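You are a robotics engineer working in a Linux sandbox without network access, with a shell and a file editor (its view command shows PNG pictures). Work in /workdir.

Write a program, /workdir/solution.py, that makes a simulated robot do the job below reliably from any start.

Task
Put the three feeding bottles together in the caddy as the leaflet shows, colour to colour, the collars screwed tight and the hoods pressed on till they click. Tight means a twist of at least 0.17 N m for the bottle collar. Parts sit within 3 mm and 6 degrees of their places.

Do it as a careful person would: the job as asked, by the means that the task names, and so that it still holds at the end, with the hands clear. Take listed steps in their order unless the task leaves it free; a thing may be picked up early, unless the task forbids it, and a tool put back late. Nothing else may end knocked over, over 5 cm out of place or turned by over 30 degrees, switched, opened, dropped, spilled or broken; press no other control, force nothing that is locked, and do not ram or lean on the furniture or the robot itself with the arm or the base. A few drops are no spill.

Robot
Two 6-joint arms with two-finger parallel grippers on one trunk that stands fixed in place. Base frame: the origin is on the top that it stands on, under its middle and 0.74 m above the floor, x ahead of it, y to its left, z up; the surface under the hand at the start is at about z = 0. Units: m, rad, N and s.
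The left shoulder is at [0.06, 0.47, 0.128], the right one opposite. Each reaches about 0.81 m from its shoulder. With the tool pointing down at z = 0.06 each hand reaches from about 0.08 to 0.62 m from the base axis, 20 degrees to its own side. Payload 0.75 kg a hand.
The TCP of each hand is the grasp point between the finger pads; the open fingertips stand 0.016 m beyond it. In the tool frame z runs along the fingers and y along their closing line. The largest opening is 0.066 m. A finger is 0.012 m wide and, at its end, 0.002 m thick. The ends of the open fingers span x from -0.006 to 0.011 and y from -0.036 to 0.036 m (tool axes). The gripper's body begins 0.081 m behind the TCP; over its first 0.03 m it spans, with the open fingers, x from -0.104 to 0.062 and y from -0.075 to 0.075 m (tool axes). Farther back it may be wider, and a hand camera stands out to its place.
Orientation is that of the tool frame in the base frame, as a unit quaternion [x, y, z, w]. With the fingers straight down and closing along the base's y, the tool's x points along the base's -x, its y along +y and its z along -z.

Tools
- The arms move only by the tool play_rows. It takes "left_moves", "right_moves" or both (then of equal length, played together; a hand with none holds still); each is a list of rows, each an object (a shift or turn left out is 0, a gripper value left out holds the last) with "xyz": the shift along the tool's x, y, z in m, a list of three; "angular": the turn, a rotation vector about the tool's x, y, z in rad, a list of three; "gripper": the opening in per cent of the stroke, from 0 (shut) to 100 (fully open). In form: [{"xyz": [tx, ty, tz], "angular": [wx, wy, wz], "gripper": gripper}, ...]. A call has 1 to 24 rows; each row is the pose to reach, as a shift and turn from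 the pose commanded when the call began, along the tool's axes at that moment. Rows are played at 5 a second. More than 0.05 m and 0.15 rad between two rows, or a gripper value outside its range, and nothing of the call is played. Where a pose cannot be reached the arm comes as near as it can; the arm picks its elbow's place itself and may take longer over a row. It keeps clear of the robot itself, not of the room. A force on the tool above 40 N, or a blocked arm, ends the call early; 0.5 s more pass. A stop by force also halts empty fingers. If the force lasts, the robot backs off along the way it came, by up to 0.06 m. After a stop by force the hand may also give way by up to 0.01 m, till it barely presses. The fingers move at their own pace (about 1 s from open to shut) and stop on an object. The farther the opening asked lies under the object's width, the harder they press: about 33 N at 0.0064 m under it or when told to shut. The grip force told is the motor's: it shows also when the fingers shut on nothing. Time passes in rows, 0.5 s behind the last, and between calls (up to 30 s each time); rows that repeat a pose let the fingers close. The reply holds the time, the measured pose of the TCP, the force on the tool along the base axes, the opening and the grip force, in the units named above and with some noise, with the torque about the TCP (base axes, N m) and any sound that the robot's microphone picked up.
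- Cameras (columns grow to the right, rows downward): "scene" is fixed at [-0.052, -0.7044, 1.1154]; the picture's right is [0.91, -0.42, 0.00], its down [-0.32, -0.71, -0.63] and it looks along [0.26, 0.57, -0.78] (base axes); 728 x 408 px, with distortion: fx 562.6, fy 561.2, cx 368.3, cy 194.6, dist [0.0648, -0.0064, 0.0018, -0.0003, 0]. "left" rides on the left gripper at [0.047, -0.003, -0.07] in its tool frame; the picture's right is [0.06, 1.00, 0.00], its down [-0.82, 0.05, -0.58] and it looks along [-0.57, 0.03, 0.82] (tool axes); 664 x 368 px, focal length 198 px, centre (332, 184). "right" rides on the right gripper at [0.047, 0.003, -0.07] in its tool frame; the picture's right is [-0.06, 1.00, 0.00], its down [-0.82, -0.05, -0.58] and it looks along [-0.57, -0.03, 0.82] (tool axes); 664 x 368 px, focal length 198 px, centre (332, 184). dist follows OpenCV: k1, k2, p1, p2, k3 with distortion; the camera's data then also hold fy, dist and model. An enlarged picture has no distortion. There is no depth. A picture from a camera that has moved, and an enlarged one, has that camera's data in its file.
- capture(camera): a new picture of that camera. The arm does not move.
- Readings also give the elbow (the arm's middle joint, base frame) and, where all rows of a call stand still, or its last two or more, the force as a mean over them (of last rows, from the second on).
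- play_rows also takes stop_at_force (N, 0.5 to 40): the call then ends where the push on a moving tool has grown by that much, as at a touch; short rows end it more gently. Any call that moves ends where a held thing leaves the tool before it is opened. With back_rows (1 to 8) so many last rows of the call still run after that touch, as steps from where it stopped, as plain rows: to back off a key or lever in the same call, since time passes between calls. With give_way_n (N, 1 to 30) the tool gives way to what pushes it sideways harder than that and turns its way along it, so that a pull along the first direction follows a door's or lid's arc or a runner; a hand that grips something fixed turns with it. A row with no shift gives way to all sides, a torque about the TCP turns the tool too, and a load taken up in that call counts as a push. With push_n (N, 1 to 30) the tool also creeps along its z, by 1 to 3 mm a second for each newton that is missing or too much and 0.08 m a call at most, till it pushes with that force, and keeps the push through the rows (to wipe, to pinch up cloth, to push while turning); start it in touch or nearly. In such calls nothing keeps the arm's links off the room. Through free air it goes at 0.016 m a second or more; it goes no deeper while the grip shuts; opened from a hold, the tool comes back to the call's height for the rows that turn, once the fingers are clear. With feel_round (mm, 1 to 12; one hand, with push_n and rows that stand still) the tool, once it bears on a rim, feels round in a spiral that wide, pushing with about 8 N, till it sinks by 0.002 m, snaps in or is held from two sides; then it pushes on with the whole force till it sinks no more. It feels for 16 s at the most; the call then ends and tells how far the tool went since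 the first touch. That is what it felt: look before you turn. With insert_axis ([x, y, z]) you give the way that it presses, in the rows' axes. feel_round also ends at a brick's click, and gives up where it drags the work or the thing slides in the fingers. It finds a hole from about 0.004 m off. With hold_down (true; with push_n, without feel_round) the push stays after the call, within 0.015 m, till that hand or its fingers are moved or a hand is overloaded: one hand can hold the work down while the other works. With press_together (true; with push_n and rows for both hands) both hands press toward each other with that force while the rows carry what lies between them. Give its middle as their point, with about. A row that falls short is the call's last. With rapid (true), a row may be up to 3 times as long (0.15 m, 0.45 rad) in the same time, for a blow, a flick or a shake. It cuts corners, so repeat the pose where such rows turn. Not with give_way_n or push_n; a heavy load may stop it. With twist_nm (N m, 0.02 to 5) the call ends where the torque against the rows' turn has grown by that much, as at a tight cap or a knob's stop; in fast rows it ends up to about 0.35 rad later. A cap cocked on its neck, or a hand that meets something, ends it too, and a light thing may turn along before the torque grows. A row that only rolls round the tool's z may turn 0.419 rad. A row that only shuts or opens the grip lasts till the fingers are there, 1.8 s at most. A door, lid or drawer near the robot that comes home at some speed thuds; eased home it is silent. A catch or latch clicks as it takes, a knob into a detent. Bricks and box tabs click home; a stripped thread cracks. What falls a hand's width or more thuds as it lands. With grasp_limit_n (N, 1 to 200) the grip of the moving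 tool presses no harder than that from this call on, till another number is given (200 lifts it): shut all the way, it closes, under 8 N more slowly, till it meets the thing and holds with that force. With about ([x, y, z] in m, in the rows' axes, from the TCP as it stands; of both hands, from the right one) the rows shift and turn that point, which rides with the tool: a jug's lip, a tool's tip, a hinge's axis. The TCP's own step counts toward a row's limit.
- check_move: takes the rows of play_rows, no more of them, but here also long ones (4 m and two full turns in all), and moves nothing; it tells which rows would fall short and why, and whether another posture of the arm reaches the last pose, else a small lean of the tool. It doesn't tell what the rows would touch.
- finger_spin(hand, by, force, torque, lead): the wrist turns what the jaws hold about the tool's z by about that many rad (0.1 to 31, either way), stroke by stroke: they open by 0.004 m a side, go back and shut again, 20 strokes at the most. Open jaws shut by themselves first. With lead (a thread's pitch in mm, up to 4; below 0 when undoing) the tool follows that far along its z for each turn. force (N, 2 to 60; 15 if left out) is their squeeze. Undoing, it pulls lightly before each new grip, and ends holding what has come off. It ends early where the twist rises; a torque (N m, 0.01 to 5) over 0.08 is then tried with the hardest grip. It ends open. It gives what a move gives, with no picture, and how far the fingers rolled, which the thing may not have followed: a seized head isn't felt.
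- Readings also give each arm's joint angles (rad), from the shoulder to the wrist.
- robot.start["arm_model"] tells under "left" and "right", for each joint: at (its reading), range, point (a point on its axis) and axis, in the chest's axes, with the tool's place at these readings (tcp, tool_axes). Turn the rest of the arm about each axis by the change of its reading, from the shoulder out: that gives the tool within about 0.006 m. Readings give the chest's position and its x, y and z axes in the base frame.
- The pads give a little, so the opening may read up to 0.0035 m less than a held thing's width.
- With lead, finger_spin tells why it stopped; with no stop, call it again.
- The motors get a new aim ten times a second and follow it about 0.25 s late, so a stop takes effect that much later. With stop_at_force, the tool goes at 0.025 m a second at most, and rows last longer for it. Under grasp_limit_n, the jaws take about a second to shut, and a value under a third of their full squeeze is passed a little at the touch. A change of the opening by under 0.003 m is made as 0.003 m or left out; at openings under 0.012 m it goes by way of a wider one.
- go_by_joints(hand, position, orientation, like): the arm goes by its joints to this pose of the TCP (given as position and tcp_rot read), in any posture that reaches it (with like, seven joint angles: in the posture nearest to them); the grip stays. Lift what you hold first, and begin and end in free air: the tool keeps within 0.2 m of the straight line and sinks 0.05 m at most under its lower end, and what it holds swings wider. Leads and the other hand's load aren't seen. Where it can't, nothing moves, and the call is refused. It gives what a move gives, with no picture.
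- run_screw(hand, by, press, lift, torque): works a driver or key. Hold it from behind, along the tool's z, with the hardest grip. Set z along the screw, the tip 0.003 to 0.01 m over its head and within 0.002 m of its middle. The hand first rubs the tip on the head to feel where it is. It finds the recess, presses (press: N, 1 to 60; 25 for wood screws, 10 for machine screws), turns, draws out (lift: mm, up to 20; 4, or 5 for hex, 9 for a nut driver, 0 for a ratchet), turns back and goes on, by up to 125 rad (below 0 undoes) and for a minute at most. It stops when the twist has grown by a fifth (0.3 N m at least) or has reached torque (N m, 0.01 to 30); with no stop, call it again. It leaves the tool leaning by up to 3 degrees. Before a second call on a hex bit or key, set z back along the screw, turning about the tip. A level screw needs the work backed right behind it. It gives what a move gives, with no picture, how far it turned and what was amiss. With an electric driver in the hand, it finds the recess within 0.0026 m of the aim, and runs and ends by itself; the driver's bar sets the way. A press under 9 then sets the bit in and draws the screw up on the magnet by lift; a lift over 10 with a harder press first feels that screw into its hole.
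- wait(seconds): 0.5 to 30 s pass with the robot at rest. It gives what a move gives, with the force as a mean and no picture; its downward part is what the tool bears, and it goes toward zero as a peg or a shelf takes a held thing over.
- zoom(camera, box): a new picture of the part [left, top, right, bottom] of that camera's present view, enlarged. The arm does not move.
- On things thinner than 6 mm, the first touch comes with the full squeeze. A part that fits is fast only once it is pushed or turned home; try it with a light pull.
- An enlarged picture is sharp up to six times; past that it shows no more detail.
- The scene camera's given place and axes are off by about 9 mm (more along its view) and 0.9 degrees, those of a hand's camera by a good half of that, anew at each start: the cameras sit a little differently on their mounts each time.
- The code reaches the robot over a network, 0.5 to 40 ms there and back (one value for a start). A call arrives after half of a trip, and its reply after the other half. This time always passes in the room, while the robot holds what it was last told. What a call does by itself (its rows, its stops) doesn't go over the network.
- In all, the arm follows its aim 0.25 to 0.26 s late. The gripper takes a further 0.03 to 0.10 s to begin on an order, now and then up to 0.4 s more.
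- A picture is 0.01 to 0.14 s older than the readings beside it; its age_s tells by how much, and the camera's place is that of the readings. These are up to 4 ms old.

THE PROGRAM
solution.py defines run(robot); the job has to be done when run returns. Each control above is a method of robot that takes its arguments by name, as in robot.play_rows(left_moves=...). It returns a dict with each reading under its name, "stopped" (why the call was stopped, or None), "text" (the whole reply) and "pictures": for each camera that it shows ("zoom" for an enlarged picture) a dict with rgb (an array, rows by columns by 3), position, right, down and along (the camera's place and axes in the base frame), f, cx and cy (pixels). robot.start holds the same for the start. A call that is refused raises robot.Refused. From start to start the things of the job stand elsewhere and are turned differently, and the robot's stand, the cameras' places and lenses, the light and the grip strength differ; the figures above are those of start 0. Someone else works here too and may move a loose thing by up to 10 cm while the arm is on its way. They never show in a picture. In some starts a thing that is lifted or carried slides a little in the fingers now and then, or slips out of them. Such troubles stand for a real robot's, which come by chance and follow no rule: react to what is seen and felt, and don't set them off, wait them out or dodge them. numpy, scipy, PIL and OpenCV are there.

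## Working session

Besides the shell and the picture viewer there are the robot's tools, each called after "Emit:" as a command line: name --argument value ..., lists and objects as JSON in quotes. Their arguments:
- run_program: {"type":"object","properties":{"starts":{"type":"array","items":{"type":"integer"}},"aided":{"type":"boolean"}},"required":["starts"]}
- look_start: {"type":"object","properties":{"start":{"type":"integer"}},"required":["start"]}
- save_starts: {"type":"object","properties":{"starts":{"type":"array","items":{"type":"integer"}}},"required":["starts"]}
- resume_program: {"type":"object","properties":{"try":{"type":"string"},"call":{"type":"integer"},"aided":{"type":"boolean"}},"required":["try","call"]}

Start 0 reads:
clock: 0.0
left_position: [0.3279, 0.1352, 0.2136]
left_tcp_rot: [0.0, 1.0, 0.006, -0.004]
left_wrist_force: [-0.2, -0.8, 0.2]
left_moment: [-0.06, 0.0, -0.05]
left_finger_gap: 0.066
left_grasp_force: 0.0
left_joint angles: [0.895, 0.25, 0.0, 1.29, 0.0, 1.618, 0.895]
left_elbow: [0.1421, 0.3671, 0.4039]
right_position: [0.3179, -0.1562, 0.215]
right_tcp_rot: [-0.001, 1.0, -0.003, -0.003]
right_wrist_force: [0.3, -0.8, 0.3]
right_moment: [0.01, 0.01, 0.03]
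right_finger_gap: 0.066
right_grasp_force: 0.0
right_joint angles: [0.881, 0.166, 0.0, 1.403, 0.002, 1.583, 0.88]
right_elbow: [0.1289, -0.3871, 0.4141]
chest position: [-0.0, -0.0002, 0.128]
chest axes: [[1.0, -0.0002, 0.0], [0.0002, 1.0, 0.0], [0.0, 0.0, 1.0]]
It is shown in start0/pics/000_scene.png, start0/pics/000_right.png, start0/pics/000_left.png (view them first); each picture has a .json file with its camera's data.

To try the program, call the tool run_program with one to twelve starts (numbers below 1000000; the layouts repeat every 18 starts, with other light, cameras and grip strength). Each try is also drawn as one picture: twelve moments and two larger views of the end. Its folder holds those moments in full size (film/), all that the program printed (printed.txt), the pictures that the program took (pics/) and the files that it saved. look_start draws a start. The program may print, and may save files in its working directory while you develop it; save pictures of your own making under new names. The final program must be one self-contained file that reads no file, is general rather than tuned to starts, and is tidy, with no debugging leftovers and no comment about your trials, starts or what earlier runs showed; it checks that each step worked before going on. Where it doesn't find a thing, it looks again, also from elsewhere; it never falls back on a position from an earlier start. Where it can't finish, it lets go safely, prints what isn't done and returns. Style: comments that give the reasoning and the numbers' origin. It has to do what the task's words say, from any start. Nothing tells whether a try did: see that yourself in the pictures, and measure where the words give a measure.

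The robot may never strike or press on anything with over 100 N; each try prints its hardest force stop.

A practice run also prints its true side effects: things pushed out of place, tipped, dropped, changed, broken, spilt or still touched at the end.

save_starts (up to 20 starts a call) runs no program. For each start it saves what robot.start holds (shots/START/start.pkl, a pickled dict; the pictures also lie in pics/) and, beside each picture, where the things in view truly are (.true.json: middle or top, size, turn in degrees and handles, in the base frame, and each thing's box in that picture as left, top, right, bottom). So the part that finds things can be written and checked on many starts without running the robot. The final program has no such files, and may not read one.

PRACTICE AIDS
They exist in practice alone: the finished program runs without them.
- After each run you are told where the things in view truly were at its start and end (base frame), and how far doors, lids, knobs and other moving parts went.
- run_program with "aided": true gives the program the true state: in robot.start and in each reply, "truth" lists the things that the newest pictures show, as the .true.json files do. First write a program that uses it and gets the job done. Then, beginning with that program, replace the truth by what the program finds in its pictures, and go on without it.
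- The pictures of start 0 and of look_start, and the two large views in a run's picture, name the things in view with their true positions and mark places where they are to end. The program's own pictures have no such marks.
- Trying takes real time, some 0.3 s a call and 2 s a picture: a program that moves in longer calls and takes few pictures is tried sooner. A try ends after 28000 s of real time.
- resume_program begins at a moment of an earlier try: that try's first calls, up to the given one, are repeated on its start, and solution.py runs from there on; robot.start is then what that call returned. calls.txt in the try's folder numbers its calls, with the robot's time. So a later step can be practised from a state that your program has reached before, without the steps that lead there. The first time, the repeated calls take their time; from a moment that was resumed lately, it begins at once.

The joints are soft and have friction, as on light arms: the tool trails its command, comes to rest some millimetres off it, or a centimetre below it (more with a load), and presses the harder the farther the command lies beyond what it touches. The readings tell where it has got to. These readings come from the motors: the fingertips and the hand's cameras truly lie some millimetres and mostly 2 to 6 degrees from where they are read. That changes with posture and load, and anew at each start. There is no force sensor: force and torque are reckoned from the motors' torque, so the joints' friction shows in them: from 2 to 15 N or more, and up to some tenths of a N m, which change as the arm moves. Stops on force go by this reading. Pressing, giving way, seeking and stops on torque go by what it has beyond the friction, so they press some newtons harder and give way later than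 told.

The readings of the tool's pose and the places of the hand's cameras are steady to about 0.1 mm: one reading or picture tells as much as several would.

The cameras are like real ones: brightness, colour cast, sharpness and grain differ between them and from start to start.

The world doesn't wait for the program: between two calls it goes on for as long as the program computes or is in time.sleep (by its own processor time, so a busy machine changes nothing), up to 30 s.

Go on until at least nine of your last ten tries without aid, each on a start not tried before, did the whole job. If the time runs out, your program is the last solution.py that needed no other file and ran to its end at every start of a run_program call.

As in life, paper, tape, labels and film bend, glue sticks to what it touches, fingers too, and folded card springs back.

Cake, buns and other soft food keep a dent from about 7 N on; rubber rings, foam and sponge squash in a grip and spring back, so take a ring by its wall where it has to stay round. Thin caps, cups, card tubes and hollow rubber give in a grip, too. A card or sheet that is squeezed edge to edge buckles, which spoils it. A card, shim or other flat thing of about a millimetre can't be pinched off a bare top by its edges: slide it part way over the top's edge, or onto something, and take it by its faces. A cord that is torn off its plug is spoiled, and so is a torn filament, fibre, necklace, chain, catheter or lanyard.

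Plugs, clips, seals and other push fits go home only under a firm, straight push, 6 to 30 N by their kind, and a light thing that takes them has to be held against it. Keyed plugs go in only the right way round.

```bash
cd /workdir; ls -laR . | head -50; cat start0/pics/*.json; nproc; free -g; python3 -V
```

```text
.:
total 16
drwxr-xr-x  4 agent agent 4096 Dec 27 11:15 .
drwxr-xr-x 22 root  root  4096 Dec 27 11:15 ..
drwxr-xr-x  2 agent agent 4096 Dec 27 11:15 pics
drwxr-xr-x  3 agent agent 4096 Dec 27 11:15 start0

./pics:
total 8
drwxr-xr-x 2 agent agent 4096 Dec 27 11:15 .
drwxr-xr-x 4 agent agent 4096 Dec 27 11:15 ..

./start0:
total 12
drwxr-xr-x 3 agent agent 4096 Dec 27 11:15 .
drwxr-xr-x 4 agent agent 4096 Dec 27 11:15 ..
drwxr-xr-x 2 agent agent 4096 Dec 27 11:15 pics

./start0/pics:
total 1200
drwxr-xr-x 2 agent agent   4096 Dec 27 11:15 .
drwxr-xr-x 3 agent agent   4096 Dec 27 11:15 ..
-rw-r--r-- 1 agent agent    197 Jan  1  1970 000_left.json
-rw-r--r-- 1 agent agent 374970 Jan  1  1970 000_left.png
-rw-r--r-- 1 agent agent    200 Jan  1  1970 000_right.json
-rw-r--r-- 1 agent agent 362939 Jan  1  1970 000_right.png
-rw-r--r-- 1 agent agent    277 Jan  1  1970 000_scene.json
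-rw-r--r-- 1 agent agent 465930 Jan  1  1970 000_scene.png
{"position": [0.2812, 0.1304, 0.2836], "right": [-0.0598, 0.9982, 0.0128], "down": [0.8212, 0.042, 0.5691], "along": [0.5675, 0.0445, -0.8221], "f": 198.1, "cx": 332.0, "cy": 184.0, "age_s": 0.029}{"position": [0.271, -0.1521, 0.2854], "right": [0.0586, 0.9983, -0.0071], "down": [0.8204, -0.0441, 0.5701], "along": [0.5688, -0.0393, -0.8216], "f": 198.1, "cx": 332.0, "cy": 184.0, "age_s": 0.029}{"position": [-0.052, -0.7044, 1.1154], "right": [0.9089, -0.4169, 0.0], "down": [-0.3234, -0.7051, -0.6311], "along": [0.2631, 0.5736, -0.7757], "f": 562.6, "cx": 368.3, "cy": 194.6, "fy": 561.2, "dist": [0.0648, -0.0064, 0.0018, -0.0003, 0], "model": "radial", "age_s": 0.06}2
               total        used        free      shared  buff/cache   available
Mem:               3           0           3           0           0           3
Swap:              0           0           0
Python 3.13.15
```

View /workdir/start0/pics/000_scene.png

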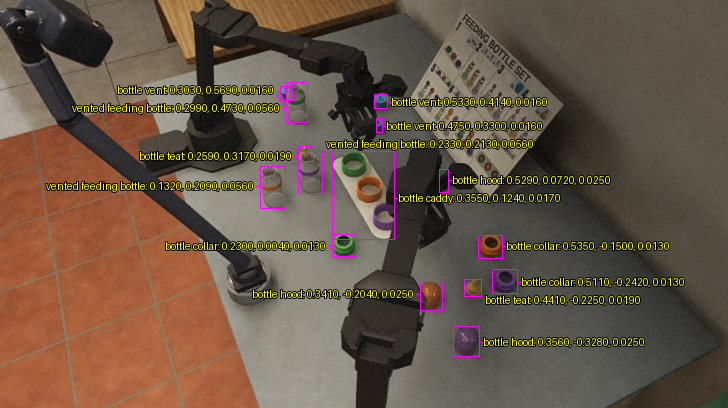

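View /workdir/start0/pics/000_left.png

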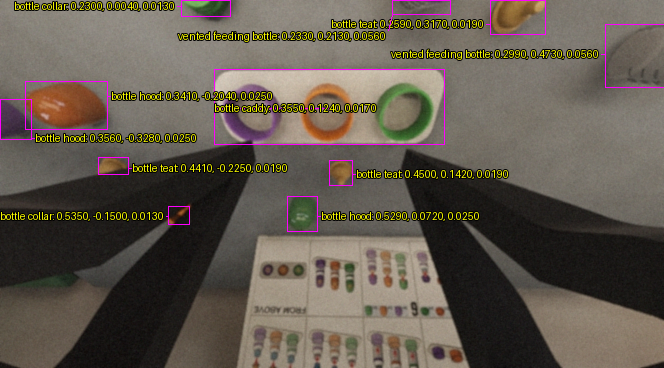

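View /workdir/start0/pics/000_right.png

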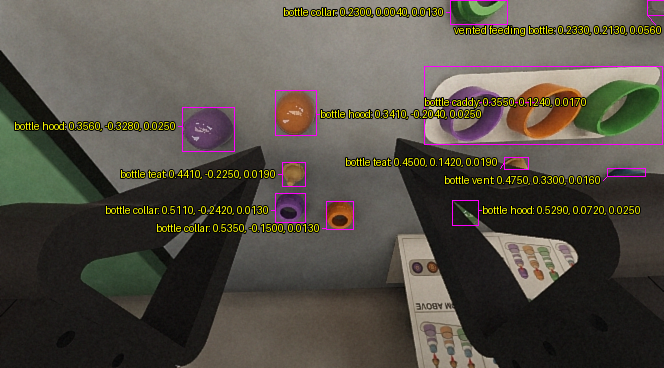

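Emit:
save_starts --starts '[0,1,2,3,4,5,6,7,8,9,10,11,12,13,14,15,16,17]'

```text
shots/0: start.pkl, pics/000_scene.true.json, pics/000_right.true.json, pics/000_left.true.json
shots/1: start.pkl, pics/000_scene.true.json, pics/000_right.true.json, pics/000_left.true.json
shots/2: start.pkl, pics/000_scene.true.json, pics/000_right.true.json, pics/000_left.true.json
shots/3: start.pkl, pics/000_scene.true.json, pics/000_right.true.json, pics/000_left.true.json
shots/4: start.pkl, pics/000_scene.true.json, pics/000_right.true.json, pics/000_left.true.json
shots/5: start.pkl, pics/000_scene.true.json, pics/000_right.true.json, pics/000_left.true.json
shots/6: start.pkl, pics/000_scene.true.json, pics/000_right.true.json, pics/000_left.true.json
shots/7: start.pkl, pics/000_scene.true.json, pics/000_right.true.json, pics/000_left.true.json
shots/8: start.pkl, pics/000_scene.true.json, pics/000_right.true.json, pics/000_left.true.json
shots/9: start.pkl, pics/000_scene.true.json, pics/000_right.true.json, pics/000_left.true.json
shots/10: start.pkl, pics/000_scene.true.json, pics/000_right.true.json, pics/000_left.true.json
shots/11: start.pkl, pics/000_scene.true.json, pics/000_right.true.json, pics/000_left.true.json
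shots/12: start.pkl, pics/000_scene.true.json, pics/000_right.true.json, pics/000_left.true.json
shots/13: start.pkl, pics/000_scene.true.json, pics/000_right.true.json, pics/000_left.true.json
shots/14: start.pkl, pics/000_scene.true.json, pics/000_right.true.json, pics/000_left.true.json
shots/15: start.pkl, pics/000_scene.true.json, pics/000_right.true.json, pics/000_left.true.json
shots/16: start.pkl, pics/000_scene.true.json, pics/000_right.true.json, pics/000_left.true.json
shots/17: start.pkl, pics/000_scene.true.json, pics/000_right.true.json, pics/000_left.true.json
```

```bash
cd /workdir; cat > solution.py <<'EOF'
import numpy as np, pickle
from PIL import Image
def run(robot):
    print({k:v for k,v in robot.start.items() if k!='pictures'})
    print([m for m in dir(robot) if not m.startswith('_')])
    for i,b in enumerate([[405,5,570,170],[440,5,530,75],[420,45,510,115],[470,45,560,115],[405,80,495,150],[450,90,540,170],[250,70,370,220],[320,140,420,260],[410,220,530,360]]):
        r=robot.zoom(camera='scene',box=b)
        if i==0: print({k:v for k,v in r.items() if k!='pictures'}); print({k:(v if k!='rgb' else v.shape) for k,v in r['pictures']['zoom'].items()})
    r=robot.zoom(camera='left',box=[230,230,470,368])
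    r=robot.zoom(camera='left',box=[210,60,450,160])
EOF
```

```text
(no output)
```

Emit:
run_program --starts '[0]' --aided true

```text
start 0: the program ran to its end; ended at 1 s after 11 calls; force stops 0; side effects: none; picture: runs/002_start0/film.png
truly, at the start (base frame, m): bottle caddy middle [0.355, 0.124, 0.017], turned -91.0 degrees; vented feeding bottle middle [0.299, 0.473, 0.056], turned 53.0 degrees; bottle vent middle [0.303, 0.569, 0.016], turned -146.0 degrees; bottle teat middle [0.259, 0.317, 0.019], turned 61.0 degrees; vented feeding bottle middle [0.132, 0.209, 0.056], turned -174.0 degrees; bottle vent middle [0.533, 0.414, 0.016], turned 44.0 degrees; bottle teat middle [0.45, 0.142, 0.019], turned 94.0 degrees; vented feeding bottle middle [0.233, 0.213, 0.056], turned 45.0 degrees; bottle vent middle [0.475, 0.33, 0.016], turned 27.0 degrees; bottle teat middle [0.441, -0.225, 0.019], turned -172.0 degrees; bottle collar middle [0.23, 0.004, 0.013], turned 131.0 degrees; bottle hood middle [0.529, 0.072, 0.025], turned -20.0 degrees; bottle collar middle [0.535, -0.15, 0.013], turned 141.0 degrees; bottle hood middle [0.341, -0.204, 0.025], turned 63.0 degrees; bottle collar middle [0.511, -0.242, 0.013], turned 114.0 degrees; bottle hood middle [0.356, -0.328, 0.025], turned -66.0 degrees
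truly, at the end (base frame, m): bottle caddy middle [0.355, 0.124, 0.017], turned -91.0 degrees; vented feeding bottle middle [0.299, 0.473, 0.056], turned 53.0 degrees; bottle vent middle [0.303, 0.569, 0.016], turned -146.0 degrees; bottle teat middle [0.259, 0.317, 0.019], turned 61.0 degrees; vented feeding bottle middle [0.132, 0.209, 0.056], turned -174.0 degrees; bottle vent middle [0.533, 0.414, 0.016], turned 44.0 degrees; bottle teat middle [0.45, 0.142, 0.019], turned 94.0 degrees; vented feeding bottle middle [0.233, 0.213, 0.056], turned 45.0 degrees; bottle vent middle [0.475, 0.33, 0.016], turned 27.0 degrees; bottle teat middle [0.441, -0.225, 0.019], turned -172.0 degrees; bottle collar middle [0.23, 0.004, 0.013], turned 131.0 degrees; bottle hood middle [0.529, 0.072, 0.025], turned -20.0 degrees; bottle collar middle [0.535, -0.15, 0.013], turned 141.0 degrees; bottle hood middle [0.341, -0.204, 0.025], turned 63.0 degrees; bottle collar middle [0.511, -0.242, 0.013], turned 114.0 degrees; bottle hood middle [0.356, -0.328, 0.025], turned -66.0 degrees
 [0.29, 0.094, 0.034], 'yaw': -91.0, 'tilt': 0, 'foot_top_z': [0.0, 0.034]}, {'name': 'vented feeding bottle', 'centre': [0.299, 0.473, 0.056], 'size': [0.052, 0.052, 0.112], 'yaw': 53.0, 'tilt': 0, 'foot_top_z': [0.0, 0.112]}, {'name': 'bottle vent', 'centre': [0.303, 0.569, 0.016], 'size': [0.037, 0.037, 0.031], 'yaw': -146.0, 'tilt': 0, 'foot_top_z': [0.0, 0.031]}, {'name': 'bottle teat', 'centre': [0.259, 0.317, 0.019], 'size': [0.037, 0.037, 0.038], 'yaw': 61.0, 'tilt': 0, 'foot_top_z': [0.0, 0.038]}, {'name': 'vented feeding bottle', 'centre': [0.132, 0.209, 0.056], 'size': [0.052, 0.052, 0.112], 'yaw': -174.0, 'tilt': 0, 'foot_top_z': [0.0, 0.112]}, {'name': 'bottle vent', 'centre': [0.533, 0.414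, 0.016], 'size': [0.037, 0.037, 0.031], 'yaw': 44.0, 'tilt': 0, 'foot_top_z': [0.0, 0.031]}, {'name': 'bottle teat', 'centre': [0.45, 0.142, 0.019], 'size': [0.037, 0.037, 0.038], 'yaw': 94.0, 'tilt': 0, 'foot_top_z': [0.0, 0.038]}, {'name': 'vented feeding bottle', 'centre': [0.233, 0.213, 0.056], 'size': [0.052, 0.052, 0.112], 'yaw': 45.0, 'tilt': 0, 'foot_top_z': [0.0, 0.112]}, {'name': 'bottle vent', 'centre': [0.475, 0.33, 0.016], 'size': [0.037, 0.037, 0.031], 'yaw': 27.0, 'tilt': 0, 'foot_top_z': [0.0, 0.031]}, {'name': 'bottle teat', 'centre': [0.441, -0.225, 0.019], 'size': [0.037, 0.037, 0.038], 'yaw': -172.0, 'tilt': 0, 'foot_top_z': [0.0, 0.038]}, {'name': 'bottle collar', 'centre': [0.23, 0.004, 0.013], 'size': [0.052, 0.052, 0.026], 'yaw': 131.0, 'tilt': 0, 'foot_top_z': [0.0, 0.026]}, {'name': 'bottle hood', 'centre': [0.529, 0.072, 0.025], 'size': [0.052, 0.052, 0.049], 'yaw': -20.0, 'tilt': 0, 'foot_top_z': [0.0, 0.049]}, {'name': 'bottle collar', 'centre': [0.535, -0.15, 0.013], 'size': [0.052, 0.052, 0.026], 'yaw': 141.0, 'tilt': 0, 'foot_top_z': [0.0, 0.026]}, {'name': 'bottle hood', 'centre': [0.341, -0.204, 0.025], 'size': [0.052, 0.052, 0.049], 'yaw': 63.0, 'tilt': 0, 'foot_top_z': [0.0, 0.049]}, {'name': 'bottle collar', 'centre': [0.511, -0.242, 0.013], 'size': [0.052, 0.052, 0.026], 'yaw': 114.0, 'tilt': 0, 'foot_top_z': [0.0, 0.026]}, {'name': 'bottle hood', 'centre': [0.356, -0.328, 0.025], 'size': [0.052, 0.052, 0.049], 'yaw': -66.0, 'tilt': 0, 'foot_top_z': [0.0, 0.049]}]}
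{'position': array([-0.052 , -0.7044,  1.1154]), 'right': array([ 0.9089, -0.4169,  0.    ]), 'down': array([-0.3234, -0.7051, -0.6311]), 'along': array([ 0.2631,  0.5736, -0.7757]), 'f': 1398.8, 'cx': 69.7, 'cy': 469.8, 'age_s': 0.094, 'rgb': (409, 728, 3)}
```

```bash
cd /workdir; ls -R runs | head -60; cat runs/002_start0/printed.txt | cut -c1-6000; cat runs/002_start0/calls.txt; cat shots/0/pics/000_scene.true.json
```

```text
runs:
002_start0

runs/002_start0:
calls.txt
film
film.png
pics
printed.txt
solution.py

runs/002_start0/film:
00_0s.png
01_0s.png
02_0s.png
03_0s.png
04_0s.png
05_0s.png
06_1s.png
07_1s.png
08_1s.png
09_1s.png
10_1s.png
11_1s.png

runs/002_start0/pics:
000_left.json
000_left.png
000_right.json
000_right.png
000_scene.json
000_scene.png
001_zoom.json
001_zoom.png
002_zoom.json
002_zoom.png
003_zoom.json
003_zoom.png
004_zoom.json
004_zoom.png
005_zoom.json
005_zoom.png
006_zoom.json
006_zoom.png
007_zoom.json
007_zoom.png
008_zoom.json
008_zoom.png
009_zoom.json
009_zoom.png
010_zoom.json
010_zoom.png
011_zoom.json
011_zoom.png
{'stopped': None, 'text': 'clock: 0.0\nleft_position: [0.3279, 0.1352, 0.2136]\nleft_tcp_rot: [0.0, 1.0, 0.006, -0.004]\nleft_wrist_force: [-0.2, -0.8, 0.2]\nleft_moment: [-0.06, 0.0, -0.05]\nleft_finger_gap: 0.066\nleft_grasp_force: 0.0\nleft_joint angles: [0.895, 0.25, 0.0, 1.29, 0.0, 1.618, 0.895]\nleft_elbow: [0.1421, 0.3671, 0.4039]\nright_position: [0.3179, -0.1562, 0.215]\nright_tcp_rot: [-0.001, 1.0, -0.003, -0.003]\nright_wrist_force: [0.3, -0.8, 0.3]\nright_moment: [0.01, 0.01, 0.03]\nright_finger_gap: 0.066\nright_grasp_force: 0.0\nright_joint angles: [0.881, 0.166, 0.0, 1.403, 0.002, 1.583, 0.88]\nright_elbow: [0.1289, -0.3871, 0.4141]\nchest position: [-0.0, -0.0002, 0.128]\nchest axes: [[1.0, -0.0002, 0.0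], [0.0002, 1.0, 0.0], [0.0, 0.0, 1.0]]', 'clock': 0.0, 'left_position': [0.3279, 0.1352, 0.2136], 'left_tcp_rot': [0.0, 1.0, 0.006, -0.004], 'left_wrist_force': [-0.2, -0.8, 0.2], 'left_moment': [-0.06, 0.0, -0.05], 'left_finger_gap': 0.066, 'left_grasp_force': 0.0, 'left_joint angles': [0.895, 0.25, 0.0, 1.29, 0.0, 1.618, 0.895], 'left_elbow': [0.1421, 0.3671, 0.4039], 'right_position': [0.3179, -0.1562, 0.215], 'right_tcp_rot': [-0.001, 1.0, -0.003, -0.003], 'right_wrist_force': [0.3, -0.8, 0.3], 'right_moment': [0.01, 0.01, 0.03], 'right_finger_gap': 0.066, 'right_grasp_force': 0.0, 'right_joint angles': [0.881, 0.166, 0.0, 1.403, 0.002, 1.583, 0.88], 'right_elbow': [0.1289, -0.3871, 0.4141], 'chest position': [-0.0, -0.0002, 0.128], 'chest axes': [[1.0, -0.0002, 0.0], [0.0002, 1.0, 0.0], [0.0, 0.0, 1.0]], 'truth': [{'name': 'bottle caddy', 'centre': [0.355, 0.124, 0.017], 'size': [0.29, 0.094, 0.034], 'yaw': -91.0, 'tilt': 0, 'foot_top_z': [0.0, 0.034]}, {'name': 'vented feeding bottle', 'centre': [0.299, 0.473, 0.056], 'size': [0.052, 0.052, 0.112], 'yaw': 53.0, 'tilt': 0, 'foot_top_z': [0.0, 0.112]}, {'name': 'bottle vent', 'centre': [0.303, 0.569, 0.016], 'size': [0.037, 0.037, 0.031], 'yaw': -146.0, 'tilt': 0, 'foot_top_z': [0.0, 0.031]}, {'name': 'bottle teat', 'centre': [0.259, 0.317, 0.019], 'size': [0.037, 0.037, 0.038], 'yaw': 61.0, 'tilt': 0, 'foot_top_z': [0.0, 0.038]}, {'name': 'vented feeding bottle', 'centre': [0.132, 0.209, 0.056], 'size': [0.052, 0.052, 0.112], 'yaw': -174.0, 'tilt': 0, 'foot_top_z': [0.0, 0.112]}, {'name': 'bottle vent', 'centre': [0.533, 0.414, 0.016], 'size': [0.037, 0.037, 0.031], 'yaw': 44.0, 'tilt': 0, 'foot_top_z': [0.0, 0.031]}, {'name': 'bottle teat', 'centre': [0.45, 0.142, 0.019], 'size': [0.037, 0.037, 0.038], 'yaw': 94.0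, 'tilt': 0, 'foot_top_z': [0.0, 0.038]}, {'name': 'vented feeding bottle', 'centre': [0.233, 0.213, 0.056], 'size': [0.052, 0.052, 0.112], 'yaw': 45.0, 'tilt': 0, 'foot_top_z': [0.0, 0.112]}, {'name': 'bottle vent', 'centre': [0.475, 0.33, 0.016], 'size': [0.037, 0.037, 0.031], 'yaw': 27.0, 'tilt': 0, 'foot_top_z': [0.0, 0.031]}, {'name': 'bottle teat', 'centre': [0.441, -0.225, 0.019], 'size': [0.037, 0.037, 0.038], 'yaw': -172.0, 'tilt': 0, 'foot_top_z': [0.0, 0.038]}, {'name': 'bottle collar', 'centre': [0.23, 0.004, 0.013], 'size': [0.052, 0.052, 0.026], 'yaw': 131.0, 'tilt': 0, 'foot_top_z': [0.0, 0.026]}, {'name': 'bottle hood', 'centre': [0.529, 0.072, 0.025], 'size': [0.052, 0.052, 0.049], 'yaw': -20.0, 'tilt': 0, 'foot_top_z': [0.0, 0.049]}, {'name': 'bottle collar', 'centre': [0.535, -0.15, 0.013], 'size': [0.052, 0.052, 0.026], 'yaw': 141.0, 'tilt': 0, 'foot_top_z': [0.0, 0.026]}, {'name': 'bottle hood', 'centre': [0.341, -0.204, 0.025], 'size': [0.052, 0.052, 0.049], 'yaw': 63.0, 'tilt': 0, 'foot_top_z': [0.0, 0.049]}, {'name': 'bottle collar', 'centre': [0.511, -0.242, 0.013], 'size': [0.052, 0.052, 0.026], 'yaw': 114.0, 'tilt': 0, 'foot_top_z': [0.0, 0.026]}, {'name': 'bottle hood', 'centre': [0.356, -0.328, 0.025], 'size': [0.052, 0.052, 0.049], 'yaw': -66.0, 'tilt': 0, 'foot_top_z': [0.0, 0.049]}], 'arm_model': {'left': {'at': [0.89605, 0.24976, 0.0, 1.28945, -0.00052, 1.6174, 0.89518], 'range': [[-3.05433, 3.05433], [-1.81514, 1.22173], [0.0, 0.0], [0.03491, 3.10669], [-3.05433, 3.05433], [-1.8326, 2.19911], [-3.05433, 3.05433]], 'point': [[0.06, 0.47, -0.048], [0.06, 0.47, 0.0], [0.06, 0.47, 0.0], [0.1424, 0.367, 0.276], [0.2672, 0.2109, 0.2823], [0.3297, 0.1329, 0.2855], [0.3287, 0.1341, 0.1807]], 'axis': [[0.0, 0.0, -1.0], [0.7809, 0.6246, 0.0], [0.0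, 0.0, 0.0], [0.7809, 0.6246, 0.0], [-0.6243, 0.7805, -0.0316], [0.7809, 0.6247, 0.0006], [0.009, -0.0121, 0.9999]], 'slides': [False, False, False, False, False, False, False], 'tcp': [0.328, 0.1353, 0.0857], 'tool_axes': [[-1.0, 0.0001, 0.0082], [0.0001, 0.9999, 0.0121], [-0.0082, 0.0121, -0.9999]]}, 'right': {'at': [0.88191, 0.16528, 0.0, 1.40394, 0.0014, 1.58249, 0.87965], 'range': [[-3.05433, 3.05433], [-1.81514, 1.22173], [0.0, 0.0], [0.03491, 3.10669], [-3.05433, 3.05433], [-1.8326, 2.19911], [-3.05433, 3.05433]], 'point': [[0.06, -0.47, -0.048], [0.06, -0.47, 0.0], [0.06, -0.47, 0.0], [0.1287, -0.3865, 0.2861], [0.2559, -0.2322, 0.2865], [0.3194, -0.155, 0.2866], [0.3186, -0.1557, 0.1819]], 'axis': [[0.0, 0.0, 1.0], [-0.7719, 0.6357, 0.0], [0.0, 0.0, 0.0], [-0.7719, 0.6357, 0.0], [0.6357, 0.7719, 0.0016], [-0.7719, 0.6357, 0.0015], [-0.0075, -0.0068, -0.9999]], 'slides': [False, False, False, False, False, False, False], 'tcp': [0.318, -0.1563, 0.0869], 'tool_axes': [[-1.0, -0.0014, 0.0068], [-0.0015, 1.0, -0.0068], [-0.0067, -0.0068, -1.0]]}}}
['Refused', 'start']
{'stopped': None, 'text': '2.49 times; it has an f, cx and cy of its own', '2.49 times; it has an f, cx and cy of its own': '', 'truth': [{'name': 'bottle caddy', 'centre': [0.355, 0.124, 0.017], 'size': [0.29, 0.094, 0.034], 'yaw': -91.0, 'tilt': 0, 'foot_top_z': [0.0, 0.034]}, {'name': 'vented feeding bottle', 'centre': [0.299, 0.473, 0.056], 'size': [0.052, 0.052, 0.112], 'yaw': 53.0, 'tilt': 0, 'foot_top_z': [0.0, 0.112]}, {'name': 'bottle vent', 'centre': [0.303, 0.569, 0.016], 'size': [0.037, 0.037, 0.031], 'yaw': -146.0, 'tilt': 0, 'foot_top_z': [0.0, 0.031]}, {'name': 'bottle teat', 'centre': [0.259, 0.317, 0.019], 'size': [0.037, 0.037, 0.038], 'yaw': 61.0, 'tilt': 0, 'foot_top_z': [0.0, 0.038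]}, {'name': 'vented feeding bottle', 'centre': [0.132, 0.209, 0.056], 'size': [0.052, 0.052, 0.112], 'yaw': -174.0, 'tilt': 0, 'foot_top_z': [0.0, 0.112]}, {'name': 'bottle vent', 'centre': [0.533, 0.414, 0.016], 'size': [0.037, 0.037, 0.031], 'yaw': 44.0, 'tilt': 0, 'foot_top_z': [0.0, 0.031]}, {'name': 'bottle teat', 'centre': [0.45, 0.142, 0.019], 'size': [0.037, 0.037, 0.038], 'yaw': 94.0, 'tilt': 0, 'foot_top_z': [0.0, 0.038]}, {'name': 'vented feeding bottle', 'centre': [0.233, 0.213, 0.056], 'size': [0.052, 0.052, 0.112], 'yaw': 45.0, 'tilt': 0, 'foot_top_z': [0.0, 0.112]}, {'name': 'bottle vent', 'centre': [0.475, 0.33, 0.016], 'size': [0.037, 0.037, 0.031], 'yaw': 27.0, 'tilt': 0, 'foot_top_z': [0.0, 0.031]}, {'name': 'bottle teat', 'centre': [0.441, -0.225, 0.019], 'size': [0.037, 0.037, 0.038], 'yaw': -172.0, 'tilt': 0, 'foot_top_z': [0.0, 0.038]}, {'name': 'bottle collar', 'centre': [0.23, 0.004, 0.013], 'size': [0.052, 0.052, 0.026], 'yaw': 131.0, 'tilt': 0, 'foot_top_z': [0.0, 0.026]}, {'name': 'bottle hood', 'centre': [0.529, 0.072, 0.025], 'size': [0.052, 0.052, 0.049], 'yaw': -20.0, 'tilt': 0, 'foot_top_z': [0.0, 0.049]}, {'name': 'bottle collar', 'centre': [0.535, -0.15, 0.013], 'size': [0.052, 0.052, 0.026], 'yaw': 141.0, 'tilt': 0, 'foot_top_z': [0.0, 0.026]}, {'name': 'bottle hood', 'centre': [0.341, -0.204, 0.025], 'size': [0.052, 0.052, 0.049], 'yaw': 63.0, 'tilt': 0, 'foot_top_z': [0.0, 0.049]}, {'name': 'bottle collar', 'centre': [0.511, -0.242, 0.013], 'size': [0.052, 0.052, 0.026], 'yaw': 114.0, 'tilt': 0, 'foot_top_z': [0.0, 0.026]}, {'name': 'bottle hood', 'centre': [0.356, -0.328, 0.025], 'size': [0.052, 0.052, 0.049], 'yaw': -66.0, 'tilt': 0, 'foot_top_z': [0.0, 0.049]}]}
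{'position': array([-0.052 , -0.7044,  1.1154]), 'right': array([ 0.9089, -0.4169,  0.    ]), 'down': array([-0.3234, -0.7051, -0.6311]), 'along': array([ 0.2631,  0.5736, -0.7757]), 'f': 1398.8, 'cx': 69.7, 'cy': 469.8, 'age_s': 0.094, 'rgb': (409, 728, 3)}
1 0.1 s zoom
2 0.1 s zoom
3 0.2 s zoom
4 0.2 s zoom
5 0.3 s zoom
6 0.3 s zoom
7 0.4 s zoom
8 0.4 s zoom
9 0.5 s zoom
10 0.5 s zoom
11 0.6 s zoom
{"time_s": 0.0, "things": [{"name": "bottle caddy", "centre": [0.355, 0.124, 0.017], "size": [0.29, 0.094, 0.034], "yaw": -91.0, "tilt": 0, "foot_top_z": [0.0, 0.034], "box": [332, 151, 394, 239]}, {"name": "vented feeding bottle", "centre": [0.299, 0.473, 0.056], "size": [0.052, 0.052, 0.112], "yaw": 53.0, "tilt": 0, "foot_top_z": [0.0, 0.112], "box": [286, 82, 307, 122]}, {"name": "bottle vent", "centre": [0.303, 0.569, 0.016], "size": [0.037, 0.037, 0.031], "yaw": -146.0, "tilt": 0, "foot_top_z": [0.0, 0.031], "box": [280, 86, 292, 100]}, {"name": "bottle teat", "centre": [0.259, 0.317, 0.019], "size": [0.037, 0.037, 0.038], "yaw": 61.0, "tilt": 0, "foot_top_z": [0.0, 0.038], "box": [298, 146, 313, 161]}, {"name": "vented feeding bottle", "centre": [0.132, 0.209, 0.056], "size": [0.052, 0.052, 0.112], "yaw": -174.0, "tilt": 0, "foot_top_z": [0.0, 0.112], "box": [260, 166, 285, 208]}, {"name": "bottle vent", "centre": [0.533, 0.414, 0.016], "size": [0.037, 0.037, 0.031], "yaw": 44.0, "tilt": 0, "foot_top_z": [0.0, 0.031], "box": [374, 94, 387, 108]}, {"name": "bottle teat", "centre": [0.45, 0.142, 0.019], "size": [0.037, 0.037, 0.038], "yaw": 94.0, "tilt": 0, "foot_top_z": [0.0, 0.038]}, {"name": "vented feeding bottle", "centre": [0.233, 0.213, 0.056], "size": [0.052, 0.052, 0.112], "yaw": 45.0, "tilt": 0, "foot_top_z": [0.0, 0.112], "box": [298, 151, 322, 193]}, {"name":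 "bottle vent", "centre": [0.475, 0.33, 0.016], "size": [0.037, 0.037, 0.031], "yaw": 27.0, "tilt": 0, "foot_top_z": [0.0, 0.031], "box": [376, 118, 382, 132]}, {"name": "bottle teat", "centre": [0.441, -0.225, 0.019], "size": [0.037, 0.037, 0.038], "yaw": -172.0, "tilt": 0, "foot_top_z": [0.0, 0.038], "box": [464, 279, 481, 296]}, {"name": "bottle collar", "centre": [0.23, 0.004, 0.013], "size": [0.052, 0.052, 0.026], "yaw": 131.0, "tilt": 0, "foot_top_z": [0.0, 0.026], "box": [332, 234, 355, 256]}, {"name": "bottle hood", "centre": [0.529, 0.072, 0.025], "size": [0.052, 0.052, 0.049], "yaw": -20.0, "tilt": 0, "foot_top_z": [0.0, 0.049], "box": [439, 169, 448, 192]}, {"name": "bottle collar", "centre": [0.535, -0.15, 0.013], "size": [0.052, 0.052, 0.026], "yaw": 141.0, "tilt": 0, "foot_top_z": [0.0, 0.026], "box": [478, 235, 502, 258]}, {"name": "bottle hood", "centre": [0.341, -0.204, 0.025], "size": [0.052, 0.052, 0.049], "yaw": 63.0, "tilt": 0, "foot_top_z": [0.0, 0.049], "box": [420, 281, 442, 310]}, {"name": "bottle collar", "centre": [0.511, -0.242, 0.013], "size": [0.052, 0.052, 0.026], "yaw": 114.0, "tilt": 0, "foot_top_z": [0.0, 0.026], "box": [492, 269, 517, 293]}, {"name": "bottle hood", "centre": [0.356, -0.328, 0.025], "size": [0.052, 0.052, 0.049], "yaw": -66.0, "tilt": 0, "foot_top_z": [0.0, 0.049], "box": [453, 326, 479, 356]}]}
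```

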